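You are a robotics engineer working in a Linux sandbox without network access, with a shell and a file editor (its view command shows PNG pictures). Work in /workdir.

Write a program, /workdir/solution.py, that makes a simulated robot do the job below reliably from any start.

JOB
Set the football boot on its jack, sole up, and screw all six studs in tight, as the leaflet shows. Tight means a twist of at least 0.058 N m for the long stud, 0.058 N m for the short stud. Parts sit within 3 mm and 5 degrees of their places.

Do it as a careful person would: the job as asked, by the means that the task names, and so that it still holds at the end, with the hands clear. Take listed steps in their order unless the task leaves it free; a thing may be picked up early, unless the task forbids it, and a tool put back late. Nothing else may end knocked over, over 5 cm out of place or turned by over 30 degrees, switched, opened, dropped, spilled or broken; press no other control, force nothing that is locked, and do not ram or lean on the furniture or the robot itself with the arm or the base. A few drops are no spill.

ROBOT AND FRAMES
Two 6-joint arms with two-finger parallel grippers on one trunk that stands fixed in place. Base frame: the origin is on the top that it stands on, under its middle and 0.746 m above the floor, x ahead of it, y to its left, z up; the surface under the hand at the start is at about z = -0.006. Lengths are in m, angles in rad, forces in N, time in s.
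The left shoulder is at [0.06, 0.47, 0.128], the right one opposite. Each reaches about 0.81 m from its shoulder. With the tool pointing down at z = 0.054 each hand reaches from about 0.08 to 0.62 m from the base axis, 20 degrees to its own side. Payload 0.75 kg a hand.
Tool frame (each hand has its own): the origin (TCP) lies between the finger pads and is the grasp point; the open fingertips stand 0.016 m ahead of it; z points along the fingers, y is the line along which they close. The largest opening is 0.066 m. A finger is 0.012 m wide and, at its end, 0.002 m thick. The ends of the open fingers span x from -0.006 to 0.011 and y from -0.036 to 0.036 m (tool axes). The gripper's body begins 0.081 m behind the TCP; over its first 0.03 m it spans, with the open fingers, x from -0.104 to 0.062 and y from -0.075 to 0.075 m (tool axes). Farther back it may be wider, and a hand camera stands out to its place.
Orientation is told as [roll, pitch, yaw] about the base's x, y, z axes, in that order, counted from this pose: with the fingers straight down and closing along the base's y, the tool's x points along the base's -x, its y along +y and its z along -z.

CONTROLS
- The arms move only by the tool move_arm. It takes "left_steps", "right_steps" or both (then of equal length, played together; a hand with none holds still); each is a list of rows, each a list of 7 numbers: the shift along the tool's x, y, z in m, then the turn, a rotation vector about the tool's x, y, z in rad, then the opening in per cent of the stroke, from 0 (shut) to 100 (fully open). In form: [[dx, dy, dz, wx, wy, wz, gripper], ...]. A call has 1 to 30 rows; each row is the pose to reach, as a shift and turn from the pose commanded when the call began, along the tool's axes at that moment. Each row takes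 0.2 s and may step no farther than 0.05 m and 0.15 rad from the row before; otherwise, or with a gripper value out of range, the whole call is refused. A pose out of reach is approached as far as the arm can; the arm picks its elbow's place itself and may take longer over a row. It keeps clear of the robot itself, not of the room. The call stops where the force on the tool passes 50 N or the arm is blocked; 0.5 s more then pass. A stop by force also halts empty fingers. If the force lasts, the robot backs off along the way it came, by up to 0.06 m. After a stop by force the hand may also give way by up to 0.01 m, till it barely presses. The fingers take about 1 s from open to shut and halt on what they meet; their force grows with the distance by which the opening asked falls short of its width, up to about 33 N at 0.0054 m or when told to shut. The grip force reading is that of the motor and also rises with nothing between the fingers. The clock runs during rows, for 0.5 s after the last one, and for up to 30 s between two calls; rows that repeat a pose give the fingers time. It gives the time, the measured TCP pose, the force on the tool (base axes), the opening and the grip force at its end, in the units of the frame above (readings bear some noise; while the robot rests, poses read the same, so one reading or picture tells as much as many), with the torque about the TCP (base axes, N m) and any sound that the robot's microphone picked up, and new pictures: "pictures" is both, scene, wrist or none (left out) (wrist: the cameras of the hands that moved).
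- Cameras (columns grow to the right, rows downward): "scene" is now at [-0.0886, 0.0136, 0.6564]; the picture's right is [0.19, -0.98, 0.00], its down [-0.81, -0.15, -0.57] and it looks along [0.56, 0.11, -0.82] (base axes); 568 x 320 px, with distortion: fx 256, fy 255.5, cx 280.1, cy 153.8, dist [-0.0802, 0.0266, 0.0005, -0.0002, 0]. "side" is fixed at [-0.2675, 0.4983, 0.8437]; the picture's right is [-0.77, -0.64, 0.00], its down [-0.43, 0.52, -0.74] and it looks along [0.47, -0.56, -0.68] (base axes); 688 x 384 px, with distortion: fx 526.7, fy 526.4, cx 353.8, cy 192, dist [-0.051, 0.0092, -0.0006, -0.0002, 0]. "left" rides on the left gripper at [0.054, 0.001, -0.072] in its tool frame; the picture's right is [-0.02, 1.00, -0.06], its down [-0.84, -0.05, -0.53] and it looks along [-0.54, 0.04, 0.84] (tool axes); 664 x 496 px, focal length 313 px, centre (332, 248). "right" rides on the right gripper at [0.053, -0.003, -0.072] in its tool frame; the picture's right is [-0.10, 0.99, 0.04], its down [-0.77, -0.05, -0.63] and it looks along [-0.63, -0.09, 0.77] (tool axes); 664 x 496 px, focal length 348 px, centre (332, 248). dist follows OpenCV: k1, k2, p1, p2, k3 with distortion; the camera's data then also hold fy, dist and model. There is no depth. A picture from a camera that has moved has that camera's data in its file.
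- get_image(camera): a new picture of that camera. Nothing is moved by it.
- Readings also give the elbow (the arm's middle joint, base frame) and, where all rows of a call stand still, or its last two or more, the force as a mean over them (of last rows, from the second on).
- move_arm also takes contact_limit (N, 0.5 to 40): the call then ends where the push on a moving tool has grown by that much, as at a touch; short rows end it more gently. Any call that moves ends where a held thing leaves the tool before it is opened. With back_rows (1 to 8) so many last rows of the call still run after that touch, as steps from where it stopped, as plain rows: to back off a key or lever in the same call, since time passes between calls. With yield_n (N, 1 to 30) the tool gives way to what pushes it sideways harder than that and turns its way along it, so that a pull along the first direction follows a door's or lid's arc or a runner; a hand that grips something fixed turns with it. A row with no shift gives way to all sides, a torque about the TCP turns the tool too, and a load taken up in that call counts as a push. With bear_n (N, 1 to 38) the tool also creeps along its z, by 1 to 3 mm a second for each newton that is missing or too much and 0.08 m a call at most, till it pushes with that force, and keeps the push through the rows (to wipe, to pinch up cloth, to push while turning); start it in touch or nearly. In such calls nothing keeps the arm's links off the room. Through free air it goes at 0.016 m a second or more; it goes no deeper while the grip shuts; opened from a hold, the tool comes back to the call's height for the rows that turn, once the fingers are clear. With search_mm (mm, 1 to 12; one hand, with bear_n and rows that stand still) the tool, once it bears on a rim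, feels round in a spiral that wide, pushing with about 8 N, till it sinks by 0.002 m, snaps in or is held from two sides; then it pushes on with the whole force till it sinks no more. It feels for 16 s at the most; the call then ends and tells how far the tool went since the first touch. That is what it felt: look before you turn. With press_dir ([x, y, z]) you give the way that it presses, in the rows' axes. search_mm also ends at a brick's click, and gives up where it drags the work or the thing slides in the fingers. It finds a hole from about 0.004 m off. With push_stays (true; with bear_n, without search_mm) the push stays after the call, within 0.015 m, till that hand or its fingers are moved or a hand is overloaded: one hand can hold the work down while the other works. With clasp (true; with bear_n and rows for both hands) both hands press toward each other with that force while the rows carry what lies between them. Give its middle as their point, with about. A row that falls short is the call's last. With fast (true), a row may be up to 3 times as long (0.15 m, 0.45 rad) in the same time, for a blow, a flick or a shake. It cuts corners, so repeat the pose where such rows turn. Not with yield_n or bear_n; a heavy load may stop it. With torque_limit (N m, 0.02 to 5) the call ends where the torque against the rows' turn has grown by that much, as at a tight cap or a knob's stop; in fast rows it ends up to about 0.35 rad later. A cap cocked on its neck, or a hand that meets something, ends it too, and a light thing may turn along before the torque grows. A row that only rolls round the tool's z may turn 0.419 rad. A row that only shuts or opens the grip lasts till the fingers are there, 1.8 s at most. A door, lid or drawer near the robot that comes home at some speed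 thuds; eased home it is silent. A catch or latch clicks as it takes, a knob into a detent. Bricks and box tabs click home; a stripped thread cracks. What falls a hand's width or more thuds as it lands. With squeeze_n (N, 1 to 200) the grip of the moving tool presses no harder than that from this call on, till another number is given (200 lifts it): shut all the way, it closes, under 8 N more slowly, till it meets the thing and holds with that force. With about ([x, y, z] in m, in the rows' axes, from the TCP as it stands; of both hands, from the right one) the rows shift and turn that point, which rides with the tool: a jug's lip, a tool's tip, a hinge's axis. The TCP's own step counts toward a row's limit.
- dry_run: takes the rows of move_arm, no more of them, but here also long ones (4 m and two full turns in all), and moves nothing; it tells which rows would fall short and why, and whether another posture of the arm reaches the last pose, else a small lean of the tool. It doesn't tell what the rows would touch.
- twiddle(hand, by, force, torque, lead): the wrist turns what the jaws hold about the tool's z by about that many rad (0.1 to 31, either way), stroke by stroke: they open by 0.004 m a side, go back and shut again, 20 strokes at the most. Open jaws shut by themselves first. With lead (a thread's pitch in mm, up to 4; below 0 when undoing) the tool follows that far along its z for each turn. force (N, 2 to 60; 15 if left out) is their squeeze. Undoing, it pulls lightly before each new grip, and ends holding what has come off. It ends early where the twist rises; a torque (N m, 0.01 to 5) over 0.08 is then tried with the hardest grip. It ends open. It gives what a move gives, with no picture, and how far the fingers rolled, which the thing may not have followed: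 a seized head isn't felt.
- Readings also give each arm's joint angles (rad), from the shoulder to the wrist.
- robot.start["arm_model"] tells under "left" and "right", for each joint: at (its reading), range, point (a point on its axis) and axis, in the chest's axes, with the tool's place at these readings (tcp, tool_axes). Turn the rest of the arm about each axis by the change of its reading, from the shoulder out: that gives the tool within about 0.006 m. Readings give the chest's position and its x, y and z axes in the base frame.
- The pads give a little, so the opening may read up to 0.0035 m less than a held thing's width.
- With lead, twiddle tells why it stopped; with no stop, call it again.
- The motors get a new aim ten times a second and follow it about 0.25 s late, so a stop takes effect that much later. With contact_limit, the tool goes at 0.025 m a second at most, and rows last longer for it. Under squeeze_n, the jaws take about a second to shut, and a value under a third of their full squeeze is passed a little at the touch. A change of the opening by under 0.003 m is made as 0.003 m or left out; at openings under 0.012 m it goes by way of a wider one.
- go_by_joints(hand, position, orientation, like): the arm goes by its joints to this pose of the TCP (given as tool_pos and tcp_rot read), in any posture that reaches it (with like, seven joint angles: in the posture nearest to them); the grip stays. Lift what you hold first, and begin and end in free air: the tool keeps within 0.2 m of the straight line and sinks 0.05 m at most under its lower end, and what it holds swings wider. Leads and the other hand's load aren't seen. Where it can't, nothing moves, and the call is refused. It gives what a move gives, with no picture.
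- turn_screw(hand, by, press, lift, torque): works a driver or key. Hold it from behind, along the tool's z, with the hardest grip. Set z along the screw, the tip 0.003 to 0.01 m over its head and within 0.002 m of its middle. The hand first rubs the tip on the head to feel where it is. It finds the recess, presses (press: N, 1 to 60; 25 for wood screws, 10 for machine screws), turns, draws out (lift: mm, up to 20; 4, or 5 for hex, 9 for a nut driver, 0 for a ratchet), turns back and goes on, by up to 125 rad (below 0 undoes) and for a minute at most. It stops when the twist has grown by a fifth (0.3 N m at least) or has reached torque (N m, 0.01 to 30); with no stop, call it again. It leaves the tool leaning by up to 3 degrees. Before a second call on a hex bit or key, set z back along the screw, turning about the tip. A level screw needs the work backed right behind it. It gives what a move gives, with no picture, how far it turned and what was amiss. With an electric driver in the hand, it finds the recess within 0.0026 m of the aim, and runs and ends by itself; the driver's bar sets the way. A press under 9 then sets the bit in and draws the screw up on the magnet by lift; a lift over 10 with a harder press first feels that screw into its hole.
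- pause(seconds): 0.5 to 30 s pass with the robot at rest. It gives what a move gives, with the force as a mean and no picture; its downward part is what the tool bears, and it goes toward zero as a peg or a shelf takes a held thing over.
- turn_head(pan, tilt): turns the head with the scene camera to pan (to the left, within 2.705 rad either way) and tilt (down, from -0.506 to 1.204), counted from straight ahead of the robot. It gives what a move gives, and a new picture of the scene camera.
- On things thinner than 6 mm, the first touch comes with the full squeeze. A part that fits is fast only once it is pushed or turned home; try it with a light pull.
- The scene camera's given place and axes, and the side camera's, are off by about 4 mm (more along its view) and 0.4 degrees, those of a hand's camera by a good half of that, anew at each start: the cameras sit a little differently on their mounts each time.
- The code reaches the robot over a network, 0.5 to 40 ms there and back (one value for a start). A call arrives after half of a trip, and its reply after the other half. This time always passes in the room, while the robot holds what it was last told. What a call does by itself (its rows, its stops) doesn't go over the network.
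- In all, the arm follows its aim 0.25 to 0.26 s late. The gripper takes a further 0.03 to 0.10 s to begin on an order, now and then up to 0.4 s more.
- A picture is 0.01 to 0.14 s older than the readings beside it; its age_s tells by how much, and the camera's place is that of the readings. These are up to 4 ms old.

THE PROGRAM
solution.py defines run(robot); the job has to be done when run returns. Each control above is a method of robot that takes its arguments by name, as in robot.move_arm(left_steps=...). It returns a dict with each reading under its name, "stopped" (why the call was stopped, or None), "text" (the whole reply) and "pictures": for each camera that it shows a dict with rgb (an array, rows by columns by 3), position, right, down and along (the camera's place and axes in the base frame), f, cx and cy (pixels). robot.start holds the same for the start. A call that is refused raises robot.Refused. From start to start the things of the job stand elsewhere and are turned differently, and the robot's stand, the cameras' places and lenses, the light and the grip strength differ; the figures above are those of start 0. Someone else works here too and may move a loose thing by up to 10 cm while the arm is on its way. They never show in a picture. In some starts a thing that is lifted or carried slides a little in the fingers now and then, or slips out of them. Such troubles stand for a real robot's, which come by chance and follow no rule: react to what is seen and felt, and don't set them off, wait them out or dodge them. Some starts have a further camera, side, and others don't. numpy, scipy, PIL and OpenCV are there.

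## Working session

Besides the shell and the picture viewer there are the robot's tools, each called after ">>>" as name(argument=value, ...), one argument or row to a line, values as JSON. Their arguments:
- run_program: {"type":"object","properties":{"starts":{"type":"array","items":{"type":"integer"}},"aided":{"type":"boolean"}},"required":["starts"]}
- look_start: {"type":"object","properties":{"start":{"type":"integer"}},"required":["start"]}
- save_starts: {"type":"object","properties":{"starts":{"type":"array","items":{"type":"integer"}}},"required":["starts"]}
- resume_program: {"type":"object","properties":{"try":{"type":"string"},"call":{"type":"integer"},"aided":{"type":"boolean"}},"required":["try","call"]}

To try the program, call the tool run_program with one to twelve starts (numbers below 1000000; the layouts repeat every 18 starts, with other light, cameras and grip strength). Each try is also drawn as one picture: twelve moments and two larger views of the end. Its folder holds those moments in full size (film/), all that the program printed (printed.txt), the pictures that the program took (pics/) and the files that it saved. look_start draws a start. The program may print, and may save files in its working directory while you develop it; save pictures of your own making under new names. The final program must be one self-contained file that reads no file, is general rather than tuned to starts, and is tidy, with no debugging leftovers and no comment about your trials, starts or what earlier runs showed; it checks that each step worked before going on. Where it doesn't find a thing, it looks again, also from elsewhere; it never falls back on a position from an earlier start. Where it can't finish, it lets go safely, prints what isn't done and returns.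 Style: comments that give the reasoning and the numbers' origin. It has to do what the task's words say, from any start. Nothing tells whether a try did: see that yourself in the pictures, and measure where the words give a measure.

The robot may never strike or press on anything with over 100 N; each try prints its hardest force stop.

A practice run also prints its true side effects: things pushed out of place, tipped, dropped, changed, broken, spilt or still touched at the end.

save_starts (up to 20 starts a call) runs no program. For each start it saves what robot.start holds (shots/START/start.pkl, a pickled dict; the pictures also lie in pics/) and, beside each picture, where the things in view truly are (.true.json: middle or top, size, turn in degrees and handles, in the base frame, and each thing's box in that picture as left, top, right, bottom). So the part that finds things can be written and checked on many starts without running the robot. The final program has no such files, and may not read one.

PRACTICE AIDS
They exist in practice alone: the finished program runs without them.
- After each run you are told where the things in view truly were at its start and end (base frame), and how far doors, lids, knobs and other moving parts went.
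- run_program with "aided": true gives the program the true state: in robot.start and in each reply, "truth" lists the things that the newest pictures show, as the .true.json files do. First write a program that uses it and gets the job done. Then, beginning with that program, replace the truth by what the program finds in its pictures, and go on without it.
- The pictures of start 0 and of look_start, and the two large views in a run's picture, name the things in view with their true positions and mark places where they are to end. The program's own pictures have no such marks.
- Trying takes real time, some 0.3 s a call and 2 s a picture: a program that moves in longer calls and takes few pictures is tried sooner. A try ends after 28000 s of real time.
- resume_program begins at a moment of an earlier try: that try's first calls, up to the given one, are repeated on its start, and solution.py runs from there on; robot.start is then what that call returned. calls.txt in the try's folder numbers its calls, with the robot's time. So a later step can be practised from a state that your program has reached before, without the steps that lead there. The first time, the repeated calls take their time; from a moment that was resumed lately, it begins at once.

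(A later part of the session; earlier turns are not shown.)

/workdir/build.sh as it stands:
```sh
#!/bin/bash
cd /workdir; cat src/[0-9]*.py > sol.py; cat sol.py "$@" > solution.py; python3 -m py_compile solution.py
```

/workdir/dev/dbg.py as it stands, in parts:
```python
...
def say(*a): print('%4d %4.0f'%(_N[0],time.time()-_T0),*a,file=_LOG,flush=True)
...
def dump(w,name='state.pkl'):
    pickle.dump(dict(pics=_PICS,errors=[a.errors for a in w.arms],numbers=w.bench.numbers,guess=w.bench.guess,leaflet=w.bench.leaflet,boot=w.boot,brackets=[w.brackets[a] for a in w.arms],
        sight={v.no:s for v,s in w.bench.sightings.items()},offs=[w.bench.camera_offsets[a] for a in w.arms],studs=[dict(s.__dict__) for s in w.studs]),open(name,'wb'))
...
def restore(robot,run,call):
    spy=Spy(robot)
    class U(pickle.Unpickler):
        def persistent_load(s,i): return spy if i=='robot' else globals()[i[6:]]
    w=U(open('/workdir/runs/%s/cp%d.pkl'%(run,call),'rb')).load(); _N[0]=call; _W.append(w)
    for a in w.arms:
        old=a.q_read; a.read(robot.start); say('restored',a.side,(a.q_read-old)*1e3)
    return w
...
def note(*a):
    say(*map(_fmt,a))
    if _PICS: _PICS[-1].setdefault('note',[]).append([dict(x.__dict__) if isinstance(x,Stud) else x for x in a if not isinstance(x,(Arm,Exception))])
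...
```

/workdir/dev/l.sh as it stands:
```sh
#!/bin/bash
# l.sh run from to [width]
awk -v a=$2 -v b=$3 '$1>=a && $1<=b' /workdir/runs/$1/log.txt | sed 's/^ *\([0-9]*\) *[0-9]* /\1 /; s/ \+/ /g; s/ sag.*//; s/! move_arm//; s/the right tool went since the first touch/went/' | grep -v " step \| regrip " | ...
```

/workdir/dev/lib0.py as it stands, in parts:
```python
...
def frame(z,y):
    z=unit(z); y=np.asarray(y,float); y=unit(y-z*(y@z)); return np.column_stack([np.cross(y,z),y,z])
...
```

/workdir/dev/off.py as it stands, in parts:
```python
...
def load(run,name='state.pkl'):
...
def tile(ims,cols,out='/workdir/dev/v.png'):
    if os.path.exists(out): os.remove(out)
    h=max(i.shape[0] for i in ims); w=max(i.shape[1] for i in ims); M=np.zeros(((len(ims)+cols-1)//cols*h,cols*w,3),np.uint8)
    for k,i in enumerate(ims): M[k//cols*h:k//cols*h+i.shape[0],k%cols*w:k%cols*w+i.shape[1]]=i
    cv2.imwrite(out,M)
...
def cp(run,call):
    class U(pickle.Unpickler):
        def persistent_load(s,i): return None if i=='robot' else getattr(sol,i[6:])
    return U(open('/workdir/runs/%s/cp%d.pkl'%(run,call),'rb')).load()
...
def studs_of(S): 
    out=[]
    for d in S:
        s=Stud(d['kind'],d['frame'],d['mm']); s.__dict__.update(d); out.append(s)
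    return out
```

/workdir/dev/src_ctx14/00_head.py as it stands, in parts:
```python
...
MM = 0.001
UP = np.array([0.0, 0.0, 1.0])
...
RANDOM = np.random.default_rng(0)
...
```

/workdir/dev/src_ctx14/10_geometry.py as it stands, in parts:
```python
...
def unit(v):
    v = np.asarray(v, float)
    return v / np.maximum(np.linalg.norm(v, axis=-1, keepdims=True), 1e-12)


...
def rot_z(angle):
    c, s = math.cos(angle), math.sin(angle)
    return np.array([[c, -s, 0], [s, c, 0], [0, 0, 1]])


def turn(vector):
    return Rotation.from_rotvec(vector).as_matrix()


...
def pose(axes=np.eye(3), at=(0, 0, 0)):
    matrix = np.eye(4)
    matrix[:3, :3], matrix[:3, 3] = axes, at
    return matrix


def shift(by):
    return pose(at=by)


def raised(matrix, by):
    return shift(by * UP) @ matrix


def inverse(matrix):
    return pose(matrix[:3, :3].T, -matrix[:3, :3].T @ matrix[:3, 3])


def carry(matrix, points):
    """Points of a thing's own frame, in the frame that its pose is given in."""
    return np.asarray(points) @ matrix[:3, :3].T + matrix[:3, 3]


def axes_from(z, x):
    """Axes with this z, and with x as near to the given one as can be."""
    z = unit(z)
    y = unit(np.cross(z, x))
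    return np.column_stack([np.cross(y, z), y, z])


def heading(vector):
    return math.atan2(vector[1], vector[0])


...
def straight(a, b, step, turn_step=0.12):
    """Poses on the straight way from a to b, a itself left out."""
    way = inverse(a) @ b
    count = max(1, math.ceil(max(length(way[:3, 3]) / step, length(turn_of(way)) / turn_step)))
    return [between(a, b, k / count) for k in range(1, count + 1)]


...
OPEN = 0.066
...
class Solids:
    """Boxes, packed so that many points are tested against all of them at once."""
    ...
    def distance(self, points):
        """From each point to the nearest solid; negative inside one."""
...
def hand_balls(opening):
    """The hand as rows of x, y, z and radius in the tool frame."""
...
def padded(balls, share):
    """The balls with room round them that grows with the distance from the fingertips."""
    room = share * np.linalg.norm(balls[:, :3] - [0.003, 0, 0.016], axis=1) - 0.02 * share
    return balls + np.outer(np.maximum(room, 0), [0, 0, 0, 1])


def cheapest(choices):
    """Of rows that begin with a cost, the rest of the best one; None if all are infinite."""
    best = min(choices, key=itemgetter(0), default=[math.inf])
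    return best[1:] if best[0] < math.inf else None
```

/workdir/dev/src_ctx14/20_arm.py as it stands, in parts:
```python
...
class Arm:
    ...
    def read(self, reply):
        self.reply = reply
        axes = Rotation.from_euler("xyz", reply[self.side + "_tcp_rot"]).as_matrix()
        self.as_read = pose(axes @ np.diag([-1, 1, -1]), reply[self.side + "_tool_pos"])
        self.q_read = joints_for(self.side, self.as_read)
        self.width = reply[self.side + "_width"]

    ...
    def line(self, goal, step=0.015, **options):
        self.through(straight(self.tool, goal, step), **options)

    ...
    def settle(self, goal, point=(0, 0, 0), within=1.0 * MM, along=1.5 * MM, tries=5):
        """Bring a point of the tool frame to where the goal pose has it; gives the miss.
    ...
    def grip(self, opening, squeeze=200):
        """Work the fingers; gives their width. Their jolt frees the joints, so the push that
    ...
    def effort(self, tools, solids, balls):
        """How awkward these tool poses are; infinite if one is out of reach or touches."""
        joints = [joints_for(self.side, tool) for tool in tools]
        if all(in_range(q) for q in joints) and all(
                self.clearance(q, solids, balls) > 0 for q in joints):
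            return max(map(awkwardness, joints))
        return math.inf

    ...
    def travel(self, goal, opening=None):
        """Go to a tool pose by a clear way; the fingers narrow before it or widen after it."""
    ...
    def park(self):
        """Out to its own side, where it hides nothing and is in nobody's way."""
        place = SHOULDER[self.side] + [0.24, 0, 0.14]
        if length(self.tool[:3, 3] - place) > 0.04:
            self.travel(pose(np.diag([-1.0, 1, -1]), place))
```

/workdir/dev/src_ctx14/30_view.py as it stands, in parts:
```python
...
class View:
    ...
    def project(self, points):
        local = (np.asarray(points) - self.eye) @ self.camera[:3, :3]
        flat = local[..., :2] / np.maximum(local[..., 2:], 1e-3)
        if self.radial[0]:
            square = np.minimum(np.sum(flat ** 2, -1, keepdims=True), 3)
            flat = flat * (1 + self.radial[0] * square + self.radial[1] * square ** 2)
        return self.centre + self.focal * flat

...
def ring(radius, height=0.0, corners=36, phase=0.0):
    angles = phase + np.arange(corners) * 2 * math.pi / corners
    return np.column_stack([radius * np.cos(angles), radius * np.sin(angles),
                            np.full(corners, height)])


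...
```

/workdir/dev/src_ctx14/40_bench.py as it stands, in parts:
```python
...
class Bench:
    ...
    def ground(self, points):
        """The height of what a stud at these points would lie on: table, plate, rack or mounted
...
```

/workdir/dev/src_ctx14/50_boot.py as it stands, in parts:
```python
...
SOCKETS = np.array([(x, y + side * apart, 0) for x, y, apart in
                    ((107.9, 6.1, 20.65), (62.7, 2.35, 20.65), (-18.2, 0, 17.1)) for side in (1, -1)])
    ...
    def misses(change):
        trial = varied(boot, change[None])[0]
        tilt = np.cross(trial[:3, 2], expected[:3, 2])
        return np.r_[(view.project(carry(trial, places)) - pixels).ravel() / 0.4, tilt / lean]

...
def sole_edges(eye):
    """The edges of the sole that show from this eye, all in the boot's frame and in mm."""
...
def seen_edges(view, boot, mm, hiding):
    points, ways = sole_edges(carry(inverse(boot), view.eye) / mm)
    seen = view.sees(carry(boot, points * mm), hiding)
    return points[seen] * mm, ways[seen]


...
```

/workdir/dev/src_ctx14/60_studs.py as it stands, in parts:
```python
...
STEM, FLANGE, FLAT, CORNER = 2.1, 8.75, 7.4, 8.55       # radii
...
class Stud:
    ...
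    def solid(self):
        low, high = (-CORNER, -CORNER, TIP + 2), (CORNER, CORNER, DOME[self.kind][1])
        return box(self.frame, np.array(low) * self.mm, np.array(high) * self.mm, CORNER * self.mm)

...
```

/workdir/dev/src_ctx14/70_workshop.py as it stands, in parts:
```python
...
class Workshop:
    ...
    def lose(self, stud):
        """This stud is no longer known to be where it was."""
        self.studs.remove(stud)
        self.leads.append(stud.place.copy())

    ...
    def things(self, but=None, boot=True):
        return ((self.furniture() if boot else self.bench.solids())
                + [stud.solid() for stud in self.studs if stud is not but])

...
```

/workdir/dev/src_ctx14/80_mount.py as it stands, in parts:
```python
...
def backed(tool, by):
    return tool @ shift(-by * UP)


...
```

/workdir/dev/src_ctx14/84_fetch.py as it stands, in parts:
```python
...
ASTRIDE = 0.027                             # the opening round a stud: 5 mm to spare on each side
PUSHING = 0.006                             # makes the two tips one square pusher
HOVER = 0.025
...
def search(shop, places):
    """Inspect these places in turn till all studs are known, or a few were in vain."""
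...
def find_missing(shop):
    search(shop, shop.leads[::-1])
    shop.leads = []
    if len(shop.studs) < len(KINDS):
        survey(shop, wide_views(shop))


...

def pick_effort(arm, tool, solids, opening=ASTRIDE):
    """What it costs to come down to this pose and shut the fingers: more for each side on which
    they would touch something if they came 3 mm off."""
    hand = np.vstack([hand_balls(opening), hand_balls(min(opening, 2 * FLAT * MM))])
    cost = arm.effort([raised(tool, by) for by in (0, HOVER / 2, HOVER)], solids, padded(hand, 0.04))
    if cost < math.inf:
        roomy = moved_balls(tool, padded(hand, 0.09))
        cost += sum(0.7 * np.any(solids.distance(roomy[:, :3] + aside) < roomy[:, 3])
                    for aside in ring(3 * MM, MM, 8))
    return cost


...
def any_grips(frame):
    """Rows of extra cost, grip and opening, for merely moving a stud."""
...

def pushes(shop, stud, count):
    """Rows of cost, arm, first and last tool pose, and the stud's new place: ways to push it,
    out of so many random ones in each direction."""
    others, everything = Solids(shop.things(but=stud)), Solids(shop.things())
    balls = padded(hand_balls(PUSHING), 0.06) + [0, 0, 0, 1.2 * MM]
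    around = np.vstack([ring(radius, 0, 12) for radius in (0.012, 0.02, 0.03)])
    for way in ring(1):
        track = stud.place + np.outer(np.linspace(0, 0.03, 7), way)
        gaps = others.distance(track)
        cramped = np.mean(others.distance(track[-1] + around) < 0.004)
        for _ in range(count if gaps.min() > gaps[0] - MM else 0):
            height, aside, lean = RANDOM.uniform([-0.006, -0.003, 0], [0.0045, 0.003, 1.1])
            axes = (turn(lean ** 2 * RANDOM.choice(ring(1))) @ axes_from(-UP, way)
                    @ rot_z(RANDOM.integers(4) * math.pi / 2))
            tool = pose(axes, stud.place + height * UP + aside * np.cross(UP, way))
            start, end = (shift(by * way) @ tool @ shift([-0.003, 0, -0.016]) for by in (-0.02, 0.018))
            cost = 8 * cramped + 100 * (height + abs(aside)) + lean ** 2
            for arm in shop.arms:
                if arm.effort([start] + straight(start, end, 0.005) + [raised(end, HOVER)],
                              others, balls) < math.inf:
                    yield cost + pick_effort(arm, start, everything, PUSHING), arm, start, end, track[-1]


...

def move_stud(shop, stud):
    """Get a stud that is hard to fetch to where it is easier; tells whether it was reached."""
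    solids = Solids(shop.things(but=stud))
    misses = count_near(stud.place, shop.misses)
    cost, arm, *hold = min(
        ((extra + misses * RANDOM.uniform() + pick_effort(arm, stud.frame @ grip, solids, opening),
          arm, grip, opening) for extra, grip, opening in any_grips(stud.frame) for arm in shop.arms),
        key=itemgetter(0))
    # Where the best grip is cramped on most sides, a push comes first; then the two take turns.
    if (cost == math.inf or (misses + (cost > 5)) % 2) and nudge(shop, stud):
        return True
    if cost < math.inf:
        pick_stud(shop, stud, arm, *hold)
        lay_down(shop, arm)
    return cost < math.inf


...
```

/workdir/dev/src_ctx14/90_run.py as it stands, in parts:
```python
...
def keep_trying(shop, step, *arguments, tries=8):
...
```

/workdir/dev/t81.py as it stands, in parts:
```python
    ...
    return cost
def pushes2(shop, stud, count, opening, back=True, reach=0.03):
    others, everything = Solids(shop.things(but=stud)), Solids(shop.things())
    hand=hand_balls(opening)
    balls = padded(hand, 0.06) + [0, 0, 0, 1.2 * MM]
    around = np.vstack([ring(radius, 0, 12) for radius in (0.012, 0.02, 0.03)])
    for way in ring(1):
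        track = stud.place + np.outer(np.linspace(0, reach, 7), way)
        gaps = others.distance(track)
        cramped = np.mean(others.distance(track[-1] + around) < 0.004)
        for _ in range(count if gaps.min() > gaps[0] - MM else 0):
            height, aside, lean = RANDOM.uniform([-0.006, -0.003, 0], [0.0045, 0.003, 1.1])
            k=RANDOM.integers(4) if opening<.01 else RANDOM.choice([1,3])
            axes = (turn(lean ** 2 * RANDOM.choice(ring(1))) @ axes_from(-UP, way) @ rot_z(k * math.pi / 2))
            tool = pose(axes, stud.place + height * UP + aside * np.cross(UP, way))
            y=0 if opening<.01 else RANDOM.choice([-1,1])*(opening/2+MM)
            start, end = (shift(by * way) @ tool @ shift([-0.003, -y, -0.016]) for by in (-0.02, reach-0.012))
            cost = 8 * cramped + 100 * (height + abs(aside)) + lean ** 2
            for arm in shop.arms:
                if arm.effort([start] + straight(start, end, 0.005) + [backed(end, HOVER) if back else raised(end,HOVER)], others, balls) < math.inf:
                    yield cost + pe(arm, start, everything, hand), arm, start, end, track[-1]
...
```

```bash
cd /workdir/dev; python3 - <<'E'
s=open('t81.py').read()
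s=s.replace("opening, back=True):","opening, back=True, reach=0.03):").replace("np.linspace(0, 0.03, 7)","np.linspace(0, reach, 7)").replace("(-0.02, 0.018)","(-0.02, reach-0.012)")
open('t81.py','w').write(s)
E
cat > t83.py <<'E'
from t81 import *
import glob,re,sys
rng=np.random.default_rng(int(sys.argv[1]))
runs=[]
for d in sorted(glob.glob('/workdir/runs/060_*')):
    m=re.search(r'checkpoint (\d+) surveyed',open(d+'/log.txt').read()); runs.append(cp(d.split('/')[-1],int(m[1])))
t0=time.time(); n=0
while time.time()-t0<500:
    w=runs[rng.integers(len(runs))]; b=w.bench
    xy=rng.uniform([50,-40],[63,35])*b.mm; p=carry(b.jack,[*xy,0]); 
    g=b.ground(p+ring(0.009))
    if len(np.unique(g))>1: continue
    p[2]=g[0]+FLAT*b.mm
    s=Stud('short',pose(rot_z(rng.uniform(0,6.28))@turn([math.pi/2,0,0]),p),b.mm); w.studs=[s]
    sol_=Solids(w.things(but=s))
    if sol_.distance(p+ring(0.0095)).min()<0: continue
    n+=1
    c=min(e+pick_effort(a,s.frame@gr,sol_,o) for e,gr,o in any_grips(s.frame) for a in w.arms)
    if c<math.inf: continue
    R=[[x[0] for x in pushes2(w,s,160,op,True,r) if x[0]<math.inf] for op,r in ((PUSHING,.03),(PUSHING,.015),(OPEN,.03),(OPEN,.015))]
    print(n,np.round(xy*1e3),[(len(r),float(round(min(r,default=99),1))) for r in R],flush=True)
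print('n',n)
E
(python3 t83.py 1 > o1.txt 2>&1 &); timeout 575 python3 t83.py 2 > o2.txt 2>&1; sleep 20; cat o1.txt o2.txt
```

```text
1 [ 62. -29.] [(0, 99.0), (5, 2.1), (0, 99.0), (25, 2.0)]
3 [ 54. -29.] [(0, 99.0), (3, 2.5), (0, 99.0), (20, 1.6)]
5 [57. 18.] [(0, 99.0), (0, 99.0), (0, 99.0), (11, 1.8)]
6 [53. 23.] [(0, 99.0), (8, 1.9), (5, 1.2), (31, 0.6)]
7 [53. 16.] [(0, 99.0), (1, 5.8), (0, 99.0), (10, 1.5)]
8 [59. 19.] [(0, 99.0), (0, 99.0), (0, 99.0), (11, 1.4)]
9 [61. 26.] [(7, 1.4), (22, 1.3), (10, 1.0), (67, 0.6)]
11 [57. 20.] [(0, 99.0), (1, 2.9), (1, 2.1), (18, 1.2)]
15 [54. 18.] [(1, 6.4), (1, 4.9), (1, 2.9), (22, 1.2)]
16 [52. 22.] [(2, 1.8), (10, 1.5), (2, 1.3), (35, 1.0)]
18 [ 55. -32.] [(2, 1.8), (1, 2.1), (1, 1.8), (24, 1.3)]
19 [58. 23.] [(0, 99.0), (4, 1.5), (0, 99.0), (24, 0.9)]
20 [61. 17.] [(0, 99.0), (2, 1.9), (1, 1.7), (13, 1.2)]
21 [55. 18.] [(0, 99.0), (1, 3.1), (0, 99.0), (17, 1.3)]
22 [ 58. -29.] [(0, 99.0), (2, 2.8), (0, 99.0), (17, 1.4)]
24 [64. 17.] [(2, 1.2), (5, 1.9), (1, 1.3), (22, 1.5)]
25 [54. 16.] [(0, 99.0), (1, 3.3), (0, 99.0), (11, 2.2)]
27 [ 56. -36.] [(11, 1.2), (21, 1.3), (16, 1.6), (108, 0.7)]
28 [ 56. -30.] [(0, 99.0), (1, 3.1), (0, 99.0), (23, 1.5)]
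1 [55. 21.] [(1, 3.5), (2, 2.8), (1, 1.1), (27, 0.9)]
3 [62. 18.] [(0, 99.0), (5, 2.0), (1, 3.5), (12, 0.9)]
6 [49. 22.] [(1, 1.3), (8, 1.4), (1, 3.2), (38, 0.7)]
7 [59. 15.] [(0, 99.0), (0, 99.0), (2, 1.4), (7, 2.0)]
10 [ 50. -35.] [(6, 1.3), (2, 4.7), (11, 1.6), (66, 0.8)]
12 [ 61. -36.] [(0, 99.0), (5, 1.7), (2, 2.9), (43, 1.1)]
14 [ 60. -36.] [(3, 2.2), (7, 2.3), (7, 1.1), (70, 0.9)]
15 [58. 20.] [(0, 99.0), (2, 2.3), (1, 1.2), (15, 1.5)]
16 [50. 28.] [(4, 1.1), (6, 2.0), (4, 1.1), (53, 0.4)]
18 [ 50. -34.] [(2, 8.8), (9, 1.7), (7, 1.6), (44, 0.9)]
20 [ 51. -33.] [(2, 2.6), (2, 3.5), (1, 3.9), (50, 1.4)]
22 [ 52. -28.] [(0, 99.0), (0, 99.0), (1, 2.1), (25, 1.5)]
25 [ 51. -28.] [(0, 99.0), (8, 2.5), (0, 99.0), (33, 1.5)]
26 [ 57. -28.] [(1, 3.1), (0, 99.0), (0, 99.0), (21, 1.7)]
27 [ 53. -27.] [(0, 99.0), (5, 2.3), (0, 99.0), (18, 1.6)]
28 [ 55. -27.] [(0, 99.0), (0, 99.0), (0, 99.0), (14, 1.6)]
29 [54. 23.] [(2, 1.9), (4, 1.6), (2, 1.8), (38, 0.8)]
30 [ 53. -27.] [(2, 2.2), (0, 99.0), (0, 99.0), (7, 2.8)]
31 [ 59. -30.] [(3, 1.8), (1, 9.8), (0, 99.0), (35, 1.1)]
n 31
```

```bash
cd /workdir && python3 - <<'E'
p='src/84_fetch.py'; s=open(p).read()
a=s.index('def pushes('); b=s.index('def move_stud(')
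new='''def pushes(shop, stud, opening, far):
    """Rows of cost, arm, opening, first and last tool pose, and the stud's new place: random ways
    to push it this far, with both tips if they are together, else with the face of one."""
    others, everything = Solids(shop.things(but=stud)), Solids(shop.things())
    balls = padded(hand_balls(opening), 0.06) + [0, 0, 0, 1.2 * MM]
    around = np.vstack([ring(radius, 0, 12) for radius in (0.012, 0.02, 0.03)])
    quarters, tips = (range(4), [0]) if opening == PUSHING else ((1, 3), (1, -1))
    holds = [pose(rot_z(quarter * math.pi / 2)) @ shift([-0.003, tip * (opening / 2 + MM), -0.016])
             for quarter in quarters for tip in tips]
    for way in ring(1):
        track = stud.place + np.outer(np.linspace(0, far, 7), way)
        gaps = others.distance(track)
        cramped = np.mean(others.distance(track[-1] + around) < 0.004)
        for hold in holds * (50 if gaps.min() > gaps[0] - MM else 0):
            height, aside, lean = RANDOM.uniform([-0.006, -0.003, 0], [0.0045, 0.003, 1.1])
            axes = turn(lean ** 2 * RANDOM.choice(ring(1))) @ axes_from(-UP, way)
            tool = pose(axes, stud.place + height * UP + aside * np.cross(UP, way)) @ hold
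            start, end = (shift(by * way) @ tool for by in (-0.02, far - 0.012))
            cost = 8 * cramped + 100 * (height + abs(aside)) + lean ** 2
            for arm in shop.arms:
                if arm.effort([start] + straight(start, end, 0.005) + [backed(end, 0.04)],
                              others, balls) < math.inf:
                    yield (cost + pick_effort(arm, start, everything, opening),
                           arm, opening, start, end, track[-1])


def nudge(shop, stud):
    """Push a stud that the fingers cannot get round into the open. Under the cradle there is
    room only for a short push with one finger."""
    choice = cheapest(pushes(shop, stud, PUSHING, 0.03)) or cheapest(pushes(shop, stud, OPEN, 0.016))
    if choice is None:
        return False
    arm, opening, start, end, place = choice
    arm.other.park()
    arm.travel(raised(start, HOVER), opening)
    arm.line(raised(start, 0.004), 0.005)
    arm.settle(start, 0.016 * UP, along=MM)
    shop.lose(stud)
    shop.misses.append(stud.place)
    shop.leads.append(place)
    arm.line(end, 0.003)
    note("nudged", arm.side, opening, (end - start)[:3, 3] * 1e3, (arm.tool - end)[:3, 3] * 1e3, start[:3, 2], stud)
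    arm.line(backed(end, 0.04), 0.006)
    find_missing(shop)
    return True


'''
open(p,'w').write(s[:a]+new+s[b:])
E
./build.sh dev/dbg.py; cd dev; sed -i 's/^    R=.*/    R=[[x[0] for x in pushes(w,s,op,r) if x[0]<math.inf] for op,r in ((OPEN,.016),)]/; s/<500/<200/' t83.py; (python3 t83.py 1 > o1.txt 2>&1 &); timeout 575 python3 t83.py 2 > o2.txt 2>&1; sleep 12; cat o1.txt o2.txt | tr '\n' ' '
```

```text
1 [ 62. -29.] [(2, 4.9)] 3 [ 54. -29.] [(0, 99.0)] 5 [57. 18.] [(0, 99.0)] 6 [53. 23.] [(1, 4.7)] 7 [53. 16.] [(0, 99.0)] 8 [59. 19.] [(0, 99.0)] 9 [61. 26.] [(2, 2.1)] 11 [57. 20.] [(0, 99.0)] 15 [54. 18.] [(0, 99.0)] 16 [52. 22.] [(1, 5.2)] 18 [ 55. -32.] [(0, 99.0)] 19 [58. 23.] [(0, 99.0)] 20 [61. 17.] [(0, 99.0)] 21 [55. 18.] [(0, 99.0)] 22 [ 58. -29.] [(0, 99.0)] 24 [64. 17.] [(2, 1.6)] 25 [54. 16.] [(0, 99.0)] 27 [ 56. -36.] [(5, 3.8)] 28 [ 56. -30.] [(0, 99.0)] 29 [51. 18.] [(0, 99.0)] 30 [ 62. -28.] [(1, 2.0)] 31 [ 49. -26.] [(0, 99.0)] 33 [ 48. -30.] [(1, 3.2)] 35 [ 57. -28.] [(0, 99.0)] 36 [ 50. -34.] [(0, 99.0)] 37 [54. 25.] [(0, 99.0)] 38 [48. 21.] [(1, 4.6)] 39 [62. 16.] [(1, 3.5)] n 39 1 [55. 21.] [(0, 99.0)] 3 [62. 18.] [(0, 99.0)] 6 [49. 22.] [(1, 3.7)] 7 [59. 15.] [(0, 99.0)] 10 [ 50. -35.] [(0, 99.0)] 12 [ 61. -36.] [(2, 3.5)] 14 [ 60. -36.] [(0, 99.0)] 15 [58. 20.] [(0, 99.0)] 16 [50. 28.] [(0, 99.0)] 18 [ 50. -34.] [(0, 99.0)] 20 [ 51. -33.] [(0, 99.0)] 22 [ 52. -28.] [(0, 99.0)] 25 [ 51. -28.] [(0, 99.0)] 26 [ 57. -28.] [(0, 99.0)] 27 [ 53. -27.] [(0, 99.0)] 28 [ 55. -27.] [(0, 99.0)] 29 [54. 23.] [(0, 99.0)] 30 [ 53. -27.] [(0, 99.0)] 31 [ 59. -30.] [(1, 2.5)] 32 [63. 22.] [(1, 2.7)] 33 [ 52. -35.] [(1, 2.1)] 34 [59. 17.] [(1, 1.6)] 35 [56. 27.] [(0, 99.0)] 36 [ 59. -32.] [(0, 99.0)] 37 [54. 18.] [(0, 99.0)] 38 [ 56. -29.] [(0, 99.0)] 39 [51.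 20.] [(0, 99.0)] n 39 
```

```bash
cd /workdir && python3 - <<'E'
p='src/84_fetch.py'; s=open(p).read()
def sub(a,b):
    global s
    assert s.count(a)==1,a
    s=s.replace(a,b)
sub("def pick_effort(arm, tool, solids, opening=ASTRIDE):","def pick_effort(arm, tool, solids, opening=ASTRIDE, shut=2 * FLAT * MM):")
sub("hand_balls(min(opening, 2 * FLAT * MM))","hand_balls(shut)")
sub("pick_effort(arm, start, everything, opening),","pick_effort(arm, start, everything, opening, opening),")
sub("""    arm.other.park()
    arm.travel(raised(start, HOVER), opening)
""","""    arm.other.park()
    arm.park()
    arm.grip(opening)       # out here, as the fingers may come to stand astride the cradle
    arm.travel(raised(start, HOVER))
""")
open(p,'w').write(s)
E
cat > dev/e50.py <<'E'
def run(robot):
    shop=restore(robot,'060_start221',132)
    try:
        keep_trying(shop,clear_jack)
    except Exception: say(traceback.format_exc()); print(traceback.format_exc()[-300:])
    dump(shop)
E
./build.sh dev/dbg.py dev/e50.py; cd dev; sed -i 's/<200/<100/' t83.py; (python3 t83.py 1 > o1.txt 2>&1 &); timeout 575 python3 t83.py 2 > o2.txt 2>&1; sleep 8; cat o1.txt o2.txt | tr '\n' ' '; grep -n '!' ../runs/060_start214/log.txt | cut -c1-330
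```

```text
1 [ 62. -29.] [(49, 1.0)] 3 [ 54. -29.] [(34, 1.1)] 5 [57. 18.] [(21, 1.7)] 6 [53. 23.] [(49, 0.7)] 7 [53. 16.] [(7, 1.5)] 8 [59. 19.] [(11, 1.1)] 9 [61. 26.] [(53, 0.9)] 11 [57. 20.] [(15, 1.1)] 15 [54. 18.] [(16, 1.5)] 16 [52. 22.] [(40, 0.8)] 18 [ 55. -32.] [(31, 0.9)] 19 [58. 23.] [(20, 1.3)] 20 [61. 17.] [(18, 1.3)] 21 [55. 18.] [(19, 1.1)] 22 [ 58. -29.] [(16, 1.4)] n 22 1 [55. 21.] [(38, 1.0)] 3 [62. 18.] [(16, 1.1)] 6 [49. 22.] [(61, 1.0)] 7 [59. 15.] [(10, 1.4)] 10 [ 50. -35.] [(72, 0.8)] 12 [ 61. -36.] [(51, 1.2)] 14 [ 60. -36.] [(55, 0.5)] 15 [58. 20.] [(13, 1.5)] 16 [50. 28.] [(40, 0.4)] 18 [ 50. -34.] [(59, 0.8)] 20 [ 51. -33.] [(56, 0.8)] 22 [ 52. -28.] [(14, 1.8)] 25 [ 51. -28.] [(30, 1.3)] 26 [ 57. -28.] [(38, 1.7)] n 26 185: 394  633    ! move_arm ['stopped in row 2 (right hand): the force on the tool passed its limit at 50 N (the readings are from after the'] ('right', [0.3176, 0.007, 0.128], [0.766, 0.461, 0.0, 1.662, 1.37, 1.002, 1.189])
```

>>> resume_program(
  try="060_start221",
  call=132,
)

```text
start 221: the program ran to its end; ended at 431 s after 43 calls; force stops 0; side effects: none; picture: runs/061_start221/film.png
truly, at the start (base frame, m): football boot middle [0.266, 0.287, 0.04], turned -173.0 degrees; long stud middle [0.381, 0.026, 0.007], turned 169.0 degrees; long stud middle [0.19, 0.123, 0.017], turned 66.0 degrees; short stud middle [0.126, -0.032, 0.007], turned 146.0 degrees; short stud middle [0.265, 0.103, 0.017], turned 157.0 degrees; short stud middle [0.16, -0.157, 0.007], turned -97.0 degrees; short stud middle [0.208, 0.093, 0.017], turned -9.0 degrees
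truly, at the end (base frame, m): football boot middle [0.266, 0.287, 0.04], turned -173.0 degrees; long stud middle [0.381, 0.026, 0.007], turned 169.0 degrees; long stud middle [0.116, 0.236, 0.007], turned -150.0 degrees; short stud middle [0.112, -0.085, 0.007], turned -60.0 degrees; short stud middle [0.387, -0.09, 0.007], turned 89.0 degrees; short stud middle [0.16, -0.157, 0.007], turned -97.0 degrees; short stud middle [0.115, 0.164, 0.007], turned -151.0 degrees; leaflet middle [0.537, 0.082, 0.132], turned -80.0 degrees
```

```bash
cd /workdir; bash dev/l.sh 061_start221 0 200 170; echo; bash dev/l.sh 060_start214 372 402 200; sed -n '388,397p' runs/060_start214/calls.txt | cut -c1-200
```

```text
132 restored left [ 0.01 0.78 -1.63 -0. 0.85 -0.02]
132 restored right [-0.54 1. -0.94 0.17 -0.02 0.43]
138 nudged left 0.006 [ 13. -35.71 0. ] [-0.11 0.19 -0.63] [-0.66 -0.56 -0.5 ] est y168 t89 | truth None
142 inspect 0 short 1.576 [257.99 6.33 19.88] est y152 t89 | truth None 0.491
153 nudged right 0.006 [32.91 19. 0. ] [-1.34 0.78 1.62] [-0.41 0.49 -0.77] est y152 t89 | truth None
157 inspect 1 short 1.438 [278.6 26.96 19.88] est y145 t89 | truth None 0.349
160 pick 2 right short 1.250 [0.13 0.49 0.31] [ -1.94 -0.48 -26.58] 1.165 est y145 t89 | truth None
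163 gripped [-0.1 0.36 0.24] 0.016
175 inspect 3 short 1.523 [394.95 -85.72 9.96] est y88 t89 | truth None 0.605

372 pick 53 right short 1.459 [ 0.05 -0.59 -0.46] [ 3.09 -2.07 -24.11] 1.369 est y-118 t89 | truth None
375 gripped [ 0.2 0.52 -0.22] 0.015
379 in hand 54 0.473 0.504 [-0.41 -1.11 2.29] est y-145 t0 | truth None
379 so 0.504 0.510 [-0.41 -1.11 2.29] [-0. 0. 0.01]
379 socket 54 0.618 [0.56 0.54 1.27]
386 down [-0.01 -0.21 0.49] [ 1.49 1.15 -1.92] w14.4 g34 F[ 0.5 -0.9 3. ] T[0.01 0.08 0.01]
388 in hand 55 0.436 0.447 [ 0.01 1.01 -1.17] est y-145 t0 | truth None
388 so 0.436 0.453 [-0. 1.04 0. ] [-0. 0. 0.26]
388 socket 55 0.563 [ 1.85 0.62 -0.36]
388 caught? [ 0.92 0.02 -1.06] [-0.02 0.16 1.4 ] [-0.15 0.55 -0.82] w14.3 g33 F[ 8.8 7. -0.1] T[-0.1 0.13 0.04]
389 push 4.000 1.190 [ 1.19 2.12 -0.23] w14.3 g33 F[ 7. 10.2 -3.7] T[-0.16 0.04 -0.11]
390 push 5.500 2.203 [ 2.23 1.77 -1.63] w13.2 g33 F[ 8.4 10.5 -4.6] T[-0.11 -0.11 -0.06]
391 push 7.000 2.982 [ 3.02 2.02 -2.32] w13.2 g33 F[ 6.8 10.7 -3.1] T[-0.07 -0.06 -0.18]
392 push 8.500 6.990 [ 7.02 0.65 -2.21] w13.2 g33 F[ 6.5 7.5 -3.1] T[ 0.01 0.04 -0.2 ]
393 in hand 56 0.442 0.446 [-0.11 -0.76 -0.99] est y-131 t0 | truth None
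393 so 0.442 0.459 [-0.14 -0.75 0.01] [0. 0. 0.25]
393 socket 56 0.653 [ 0.2 -0.35 -0.18]
394  ['stopped in row 2 (right hand): the force on the tool passed its limit at 50 N (the readings are from after the'] ('right', [0.3176, 0.007, 0.128], [0.766, 0.461, 0.0, 1.662, 1.37, 1.002, 1.189]
396 checkpoint 396 started
402 socket 57 0.660 [ 0.83 -0.53 -1.2 ]
402 socket 58 0.709 [ 1.4 -0.22 -0.83]
402 standing 57 0.635 0.629 [0.09 0.02 9.91] gap 4.624 0.021 est y107 t0 | truth None
388 683.4 s get_image
389 685.6 s move_arm
390 687.0 s move_arm
391 688.3 s move_arm
392 689.6 s move_arm
393 689.6 s get_image
394 691.7 s move_arm
395 692.8 s move_arm
396 694.5 s move_arm
397 699.0 s move_arm
```

```bash
cd /workdir && cat > dev/e51.py <<'E'
_pushes=pushes; _K=[0]
def pushes(shop,stud,opening,far):
    _K[0]+=1
    return [] if opening==PUSHING and _K[0]<3 else _pushes(shop,stud,opening,far)
def run(robot):
    shop=restore(robot,'060_start221',132)
    try:
        keep_trying(shop,clear_jack)
    except Exception: say(traceback.format_exc()); print(traceback.format_exc()[-300:])
    dump(shop)
E
./build.sh dev/dbg.py dev/e51.py
```

```text
(no output)
```

>>> resume_program(
  try="060_start221",
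  call=132,
)

```text
start 221: the program ran to its end; ended at 384 s after 30 calls; force stops 0; side effects: none; picture: runs/062_start221/film.png
truly, at the start (base frame, m): football boot middle [0.266, 0.287, 0.04], turned -173.0 degrees; long stud middle [0.381, 0.026, 0.007], turned 169.0 degrees; long stud middle [0.19, 0.123, 0.017], turned 66.0 degrees; short stud middle [0.126, -0.032, 0.007], turned 146.0 degrees; short stud middle [0.265, 0.103, 0.017], turned 157.0 degrees; short stud middle [0.16, -0.157, 0.007], turned -97.0 degrees; short stud middle [0.208, 0.093, 0.017], turned -9.0 degrees
truly, at the end (base frame, m): football boot middle [0.266, 0.287, 0.04], turned -173.0 degrees; long stud middle [0.381, 0.026, 0.007], turned 169.0 degrees; long stud middle [0.116, 0.236, 0.007], turned -150.0 degrees; short stud middle [0.112, -0.085, 0.007], turned -60.0 degrees; short stud middle [0.342, 0.112, 0.007], turned 90.0 degrees; short stud middle [0.16, -0.157, 0.007], turned -97.0 degrees; short stud middle [0.115, 0.164, 0.007], turned -151.0 degrees; leaflet middle [0.537, 0.082, 0.132], turned -80.0 degrees
```

```bash
cd /workdir && bash dev/l.sh 062_start221 0 260 170; echo; bash dev/l.sh 060_start219 150 200 220; echo;  bash dev/l.sh 060_start210 200 250 170
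```

```text
132 restored left [-0.85 -0.15 -1.23 -0. 1.35 -0.89]
132 restored right [ 0. 0.13 0.15 -0. -0.27 0.02]
140 nudged right 0.066 [ 0. 24. 0.] [-0.82 -1.21 -1.3 ] [-0.31 0.38 -0.87] est y168 t89 | truth None
143 inspect 0 short 1.434 [259.84 38.66 19.88] est y174 t89 | truth None 0.305
148 pick 1 left short 1.450 [-0.68 -0.37 -0.01] [ -2.88 -2.36 -18.27] 1.269 est y175 t89 | truth None
151 gripped [-0.12 0.05 0.29] 0.019
162 inspect 2 short 1.554 [348.26 115.87 9.96] est y90 t89 | truth None 0.607

150 passing [ 1.89 -1.52 -2.14] [-0.01 -0.05 0. ] 0.528
152 nearer 0.609 [200.21 77.21 150.27]
163 held 0.383 [ 0.05 -0.1 -0.15] [-0. -0. -0.]
166 held 0.458 [ 0.21 -0.08 -0.3 ] [ 0. -0. 0.]
167  ['stopped in row 7 (right hand): the held thing left the tool; the commanded pose is now the measured one'] ('right', [0.2773, -0.0941, 0.1334], [1.026, 0.187, 0.0, 1.658, 0.047, 1.141, -0.286])
167 TROUBLE the right arm was stopped in row 7 (right hand): the held thing left the tool; the commanded pose is now the measured one
169 held 0.094 [ 1.91 -1.34 -1.59] [-0.17 -0.4 0.11]
171 held 0.309 [-10.99 0.5 0.59] [-0.06 0.85 -0.09]
171 TROUBLE the right arm cannot go straight from here
176 seated 39 0.687 [ 4.05 28.88 -4.49] [ 0.41 -0.02 -0.23]
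178 nearer 0.715 [252.19 -50.82 107.81]
182 held 0.446 [ 0.28 -0.98 0.44] [-0.02 -0. 0.01]
184 held 0.459 [-0.21 -0.1 -0.07] [-0. 0. 0.]
186 held 0.468 [-0.1 -0.02 0.37] [-0. 0. -0.]
189 held 0.467 [-1.99 -0.21 1.04] [0. 0.15 0. ]
189 searched [ -0.82 0.73 -16.13] slope -0.002 w52.8 g32 F[ -5.7 -10.5 4.1] T[ 0.16 -0.02 -0.1 ]
193 seated 45 0.711 [-0.35 -0.4 -0.15] [0. 0. 0.]
193 checkpoint 193 next stud
193 plan right 0 slant 55.000
196 pick 46 right short 1.504 [ 0.3 -0.27 -0.37] [ 4.27 0.62 -25.62] 1.604 est y-90 t89 | truth None
200 gripped [-0.16 0.17 0.2 ] 0.015

201 gripped [ 0.24 0.13 -0.76] 0.015
204 in hand 53 0.413 0.413 [-0.14 -0.58 0.32] est y77 t3 | truth None
204 so 0.413 0.424 [-0.19 -0.6 -0. ] [ 0. -0. 0.01]
204 socket 53 0.714 [-0.19 0.33 -0.08]
210 down [ 0.36 -0.37 -0.51] [1.44 1.54 0.62] w13.4 g33 F[-0.9 -1.3 7.1] T[-0.19 0.03 -0.12]
212 in hand 54 0.351 0.357 [-0.25 -1.24 0.98] est y95 t0 | truth None
212 so 0.411 0.411 [-0.24 -1.44 0.01] [-0.11 0.03 0.55]
212 socket 54 0.670 [ 0.62 -0.43 -0.02]
212 caught? [-2.59 3.38 0.09] [-3.72 -1.72 -1.13] [ 0.35 -0.21 -0.91] w13.2 g34 F[-1.9 -8.4 4.9] T[-0.06 -0.07 0.19]
213 push 4.000 2.558 [2.56 0.63 0. ] w13.2 g33 F[ 1.8 9. -1.9] T[ 0. -0.02 0.15]
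214 push 5.500 2.558 [2.56 0.63 0. ] w13.2 g33 F[ 0.2 10.2 -0.7] T[-0.1 -0.07 0.06]
215 push 7.000 4.434 [ 4.44 1.02 -0.2 ] w13.2 g33 F[ 1.4 11.3 -1.6] T[-0.13 -0.06 0.01]
216 push 8.500 5.885 [5.93 1.34 0.09] w13.2 g33 F[ 0.8 11. -1.1] T[-0.13 0.04 -0.02]
217 in hand 55 0.390 0.391 [-0.03 -0.3 -0.25] est y95 t7 | truth None
217 so 0.390 0.391 [-0.04 -0.31 -0.01] [0. 0. 0.]
217 socket 55 0.000 [0. 0. 0.]
219 TROUBLE the sole is not to be seen where it should be
222 seated 56 0.683 [-0.62 -0.79 0.48] [ 0. 0. -0.01]
222 checkpoint 222 started
226 socket 57 0.712 [ 0.05 -0.41 0.13]
226 socket 58 0.639 [-0.76 -0.1 -0.01]
226 standing 57 0.207 0.297 [ 2.78 -3.12 11.54] gap 6.190 0.041 est y119 t0 | truth None
226 TROUBLE the short stud does not stand in its socket
226 plan left 2 slant 55.000
231 pick 59 left short 1.675 [0.1 0.31 0.35] [ -0.18 4.8 -26.84] 1.717 est y-150 t89 | truth None
234 gripped [ 0.61 0.25 -0.11] 0.015
238 in hand 60 0.536 0.555 [0.13 0.09 1.64] est y-42 t0 | truth None
238 so 0.536 0.544 [ 0.14 0.08 -0. ] [ 0. 0. -0.01]
238 socket 60 0.564 [0.54 0.87 0.12]
242 down [ 0.27 -0.07 0.01] [-0.77 -0.55 0.01] w14.9 g33 F[-0.8 3.2 7.3] T[ 0.17 -0.05 0.06]
244 in hand 61 0.505 0.524 [-0.31 -0.04 1.68] est y-65 t0 | truth None
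244 so 0.505 0.517 [-0.28 -0.07 0. ] [ 0. 0. -0.18]
244 socket 61 0.625 [-0.69 -0.77 0.22]
244 caught? [ 0.09 -0.19 -0.22] [ 0.1 -0.16 0.24] [-0.33 -0.2 -0.92] w14.9 g33 F[-7.8 11.4 3.8] T[0.07 0.14 0.15]
245 push 4.000 1.578 [ 1.6 -0.78 -0.9 ] w14.9 g33 F[-8.6 15. 1.6] T[ 0.01 -0.03 -0.02]
248 checkpoint 248 started
```

```bash
cd /workdir; grep -n "def seen_edges" -B2 -A75 src/50_boot.py; bash dev/l.sh 060_start213 204 222 150; cat dev/t62.py
```

```text
199-
200-
201:def seen_edges(view, boot, mm, hiding):
202-    points, ways = sole_edges(carry(inverse(boot), view.eye) / mm)
203-    seen = view.sees(carry(boot, points * mm), hiding)
204-    return points[seen] * mm, ways[seen]
205-
206-
207-def track_sole(view, boot, mm, hiding):
208-    """The pose of a boot that lies within 6 mm of this one, and how well its sole fits."""
209-    points, ways = seen_edges(view, boot, mm, hiding)
210-    if len(points) < 20:
211-        return boot, 0.0
212-    middle = points.mean(0)
213-    frame, edges = boot @ shift(middle), (points - middle, ways)
214-    # The unknowns: two shifts in the sole's plane, one along the line of sight, and the heading.
215-    changes = np.eye(6)[[0, 1, 2, 5]]
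216-    changes[2, :3] = unit(carry(inverse(frame), view.eye))
217-
218-    def score(rows, sigma=2.0):
219-        return view.edge_match(varied(frame, rows @ changes), *edges, sigma).mean(1)
220-
221-    steps = np.arange(-6, 7) * MM
222-    rows = grid(steps, steps, [0], [-0.03, 0, 0.03]).reshape(-1, 4)
223-    best, _ = climb(score, rows[np.argmax(score(rows))], [0.5 * MM, 0.5 * MM, 1.5 * MM, 0.012], 6, 80)
224-    best, fit = climb(lambda rows: score(rows, 1.0), best, [0.2 * MM, 0.2 * MM, 0.75 * MM, 0.004], 6, 80)
225-    return varied(frame, best[None] @ changes)[0] @ shift(-middle), fit
226-
227-
228-def close_in(view, frame, edges, change, spread):
229-    """The frame, shifted and turned freely till its edges fit best, and that fit."""
230-    for sigma, share in ((5, 1), (2.5, 0.4), (1.2, 0.15)):
231-        change, fit = climb(lambda rows: view.edge_match(varied(frame, rows), *edges, sigma).mean(1),
232-                            change, share * np.array(spread), 10, 150)
233-    return varied(frame, change[None])[0], fit
234-
235-
236-def fit_held_sole(view, held, mm):
237-    """The pose in the tool frame of a boot that may have slid or pivoted there, and its fit."""
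238-    pads = shift(0.008 * UP)
239-    points, ways = sole_edges(carry(inverse(view.tool @ held), view.eye) / mm)
240-    edges = carry(inverse(pads) @ held, points * mm), ways @ held[:3, :3].T
241-    spread = [2 * MM, 0.7 * MM, 2 * MM, 0.035, 0.05, 0.035]
242-    frame, fit = max((close_in(view, view.tool @ pads, edges, pivot * np.eye(6)[4], spread)
243-                      for pivot in np.linspace(-0.4, 0.4, 11)), key=itemgetter(1))
244-    return inverse(view.tool) @ frame @ inverse(pads) @ held, fit
245-
246-
211 down [ 0.39 -0.87 -0.22] [ 0.45 0.63 -0.8 ] w15.1 g32 F[0. 1.7 5.1] T[-0.25 0.1 -0.07]
213 in hand 43 0.454 0.452 [ 0.41 -0.01 0.16] est y60 t0 | truth None
213 so 0.454 0.449 [ 0.41 -0.02 -0.04] [-0. 0. -0.22]
213 socket 43 0.000 [0. 0. 0.]
215 TROUBLE the sole is not to be seen where it should be
219 seated 44 0.720 [-0.01 -0.82 -0.4 ] [-0.01 -0.01 -0.02]
219 checkpoint 219 started
from off import *
w,V,S=load(sys.argv[1])
ks=[v.no for v in V if v.call in map(int,sys.argv[2:])]
ims=[]
for k in ks:
    im=cv2.resize(V[k].rgb[...,::-1],(332,248)); cv2.putText(im,'%d v%d %s'%(V[k].call,k,V[k].arm and V[k].arm.side),(3,14),0,.5,(0,255,255)); ims.append(im)
tile(ims,4)
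```

```bash
cd /workdir/dev && cat > t84.py <<'E'
from off import *
ims=[]
for run,ks in (('060_start210',(54,55)),('060_start213',(43,))):
    w,V,S=load(run)
    for k in ks:
        v=V[k]; im=v.rgb[...,::-1].copy(); w.boot=v.boot; w.studs=studs_of(v.studs)
        st=Stud('short',v.tool@v.held,w.bench.mm)
        pts,_=sole_edges(carry(inverse(v.boot), v.eye)/w.bench.mm)
        for u in v.project(carry(v.boot,pts*w.bench.mm)): cv2.circle(im,(int(u[0]),int(u[1])),1,(255,0,255),-1)
        P,_=seen_edges(v,v.boot,w.bench.mm,Solids(w.things(boot=False)+[st.solid()])); print(len(P))
        for u in v.project(carry(v.boot,P)): cv2.circle(im,(int(u[0]),int(u[1])),3,(0,255,0),-1)
        ims.append(cv2.resize(im,(442,330),interpolation=cv2.INTER_AREA))
tile(ims,3)
E
python3 t84.py; grep -n "def sole_edges" -A22 ../src/50_boot.py;  grep -n "def sees" -A14 ../src/30_view.py
```

```text
43
17
18
192:def sole_edges(eye):
193-    """The edges of the sole that show from this eye, all in the boot's frame and in mm."""
194-    points, ways = outline(SOLE, 2)
195-    facing = np.sum(np.cross(ways, UP) * unit(eye - points), 1) > 0.05
196-    rings = [outline(socket + ring(radius), spacing) for socket in SOCKETS
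197-             for radius, spacing in ((INSERT, 1), (BOSS, 4))]
198-    return joined([(points, ways), (points[facing] + (WELT - 2) * UP, ways[facing])] + rings)
199-
200-
201-def seen_edges(view, boot, mm, hiding):
202-    points, ways = sole_edges(carry(inverse(boot), view.eye) / mm)
203-    seen = view.sees(carry(boot, points * mm), hiding)
204-    return points[seen] * mm, ways[seen]
205-
206-
207-def track_sole(view, boot, mm, hiding):
208-    """The pose of a boot that lies within 6 mm of this one, and how well its sole fits."""
209-    points, ways = seen_edges(view, boot, mm, hiding)
210-    if len(points) < 20:
211-        return boot, 0.0
212-    middle = points.mean(0)
213-    frame, edges = boot @ shift(middle), (points - middle, ways)
214-    # The unknowns: two shifts in the sole's plane, one along the line of sight, and the heading.
77:    def sees(self, points, solids=None):
78-        points = np.asarray(points)
79-        seen = sample(self.free, self.project(points)) > 0
80-        seen &= (points - self.eye) @ self.camera[:3, 2] > 0.02
81-        return seen & ~solids.hide(self.eye, points).reshape(seen.shape) if solids else seen
82-
83-    def colours(self, points):
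84-        return sample(self.rgb, self.project(points))
85-
86-    def edge_map(self, sigma):
87-        """Colour edges as vectors at twice their normal's angle, 0 to 1 long.
88-
89-        Each is measured against the strongest edge close by, so a faint outline counts
90-        nearly as much as a glint, and grain (some 2 grey levels a pixel) hardly at all.
91-        """
```

View /workdir/dev/v.png

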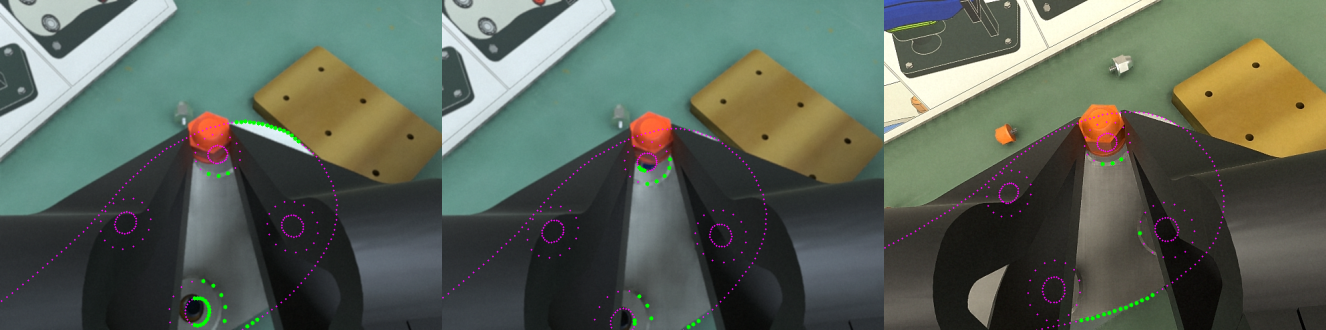

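```bash
cd /workdir/dev && grep -n "^SOCKETS" -A2 ../src/50_boot.py; cat > t85.py <<'E'
from off import *
import glob
rows=[]
for d in sorted(glob.glob('/workdir/runs/060_*')+glob.glob('/workdir/runs/059_*')):
    w,V,S=load(d.split('/')[-1])
    for v in V:
        if any(n[0]=='caught?' for n in v.note):
            w.boot=v.boot; w.studs=studs_of(v.studs); st=Stud('short',v.tool@v.held,w.bench.mm)
            P,_=seen_edges(v,v.boot,w.bench.mm,Solids(w.things(boot=False)+[st.solid()]))
            so=carry(v.boot,SOCKETS*w.bench.mm); k=np.argmin(np.linalg.norm(so-st.place,axis=1))
            way=unit(v.tool[:3,2]*[1,1,0])
            rows.append((len(P),k,v.arm.side=='left',way@unit(so[k]-so.mean(0)),np.degrees(heading(way@v.boot[:3,:3])),np.degrees(math.acos(-v.tool[2,2]))))
R=np.array(rows); R=R[np.argsort(R[:,0])]; print(R[:16])
for lo in np.arange(-1,1,.2):
    m=(R[:,3]>=lo)&(R[:,3]<lo+.2); 
    if m.any(): print('%.1f'%lo,m.sum(),np.percentile(R[m,0],[0,25,50]))
E
python3 t85.py
```

```text
11:SOCKETS = np.array([(x, y + side * apart, 0) for x, y, apart in
12-                    ((107.9, 6.1, 20.65), (62.7, 2.35, 20.65), (-18.2, 0, 17.1)) for side in (1, -1)])
13-INSERT, BOSS = 4.1, 9.6         # radii of the brass and of the raised ring round it
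[[  20.      1.      0.      0.65  -66.31   55.32]
 [  23.      5.      0.      0.63 -112.89   54.81]
 [  29.      1.      0.      0.7   -62.51   55.05]
 [  43.      1.      0.      0.82  -51.53   55.57]
 [  49.      5.      0.      0.47 -101.8    55.59]
 [  52.      5.      0.      0.43  -99.6    55.28]
 [  53.      1.      0.      0.53  -74.97   55.33]
 [  57.      3.      0.      1.    -66.19   55.92]
 [  62.      5.      0.      0.48 -102.33   55.2 ]
 [  62.      0.      0.     -0.8   166.1    54.6 ]
 [  68.      1.      0.      0.52  -75.83   54.98]
 [  68.      0.      0.     -0.76  162.04   56.07]
 [  69.      1.      0.      0.82  -51.69   54.98]
 [  69.      3.      0.      0.96  -77.15   50.55]
 [  73.      5.      0.      0.43  -99.6    55.71]
 [  74.      5.      0.      0.44 -100.23   55.5 ]]
-1.0 38 [ 62.  171.5 225. ]
-0.8 15 [ 68.  218.5 312. ]
-0.6 19 [117. 148. 182.]
-0.4 13 [ 81. 119. 169.]
-0.2 8 [ 83.   114.75 139.  ]
-0.0 8 [76.   82.75 89.  ]
0.2 11 [75.  78.5 91. ]
0.4 17 [49. 68. 77.]
0.6 4 [20.   22.25 26.  ]
0.8 18 [ 43.    74.25 114.  ]
```

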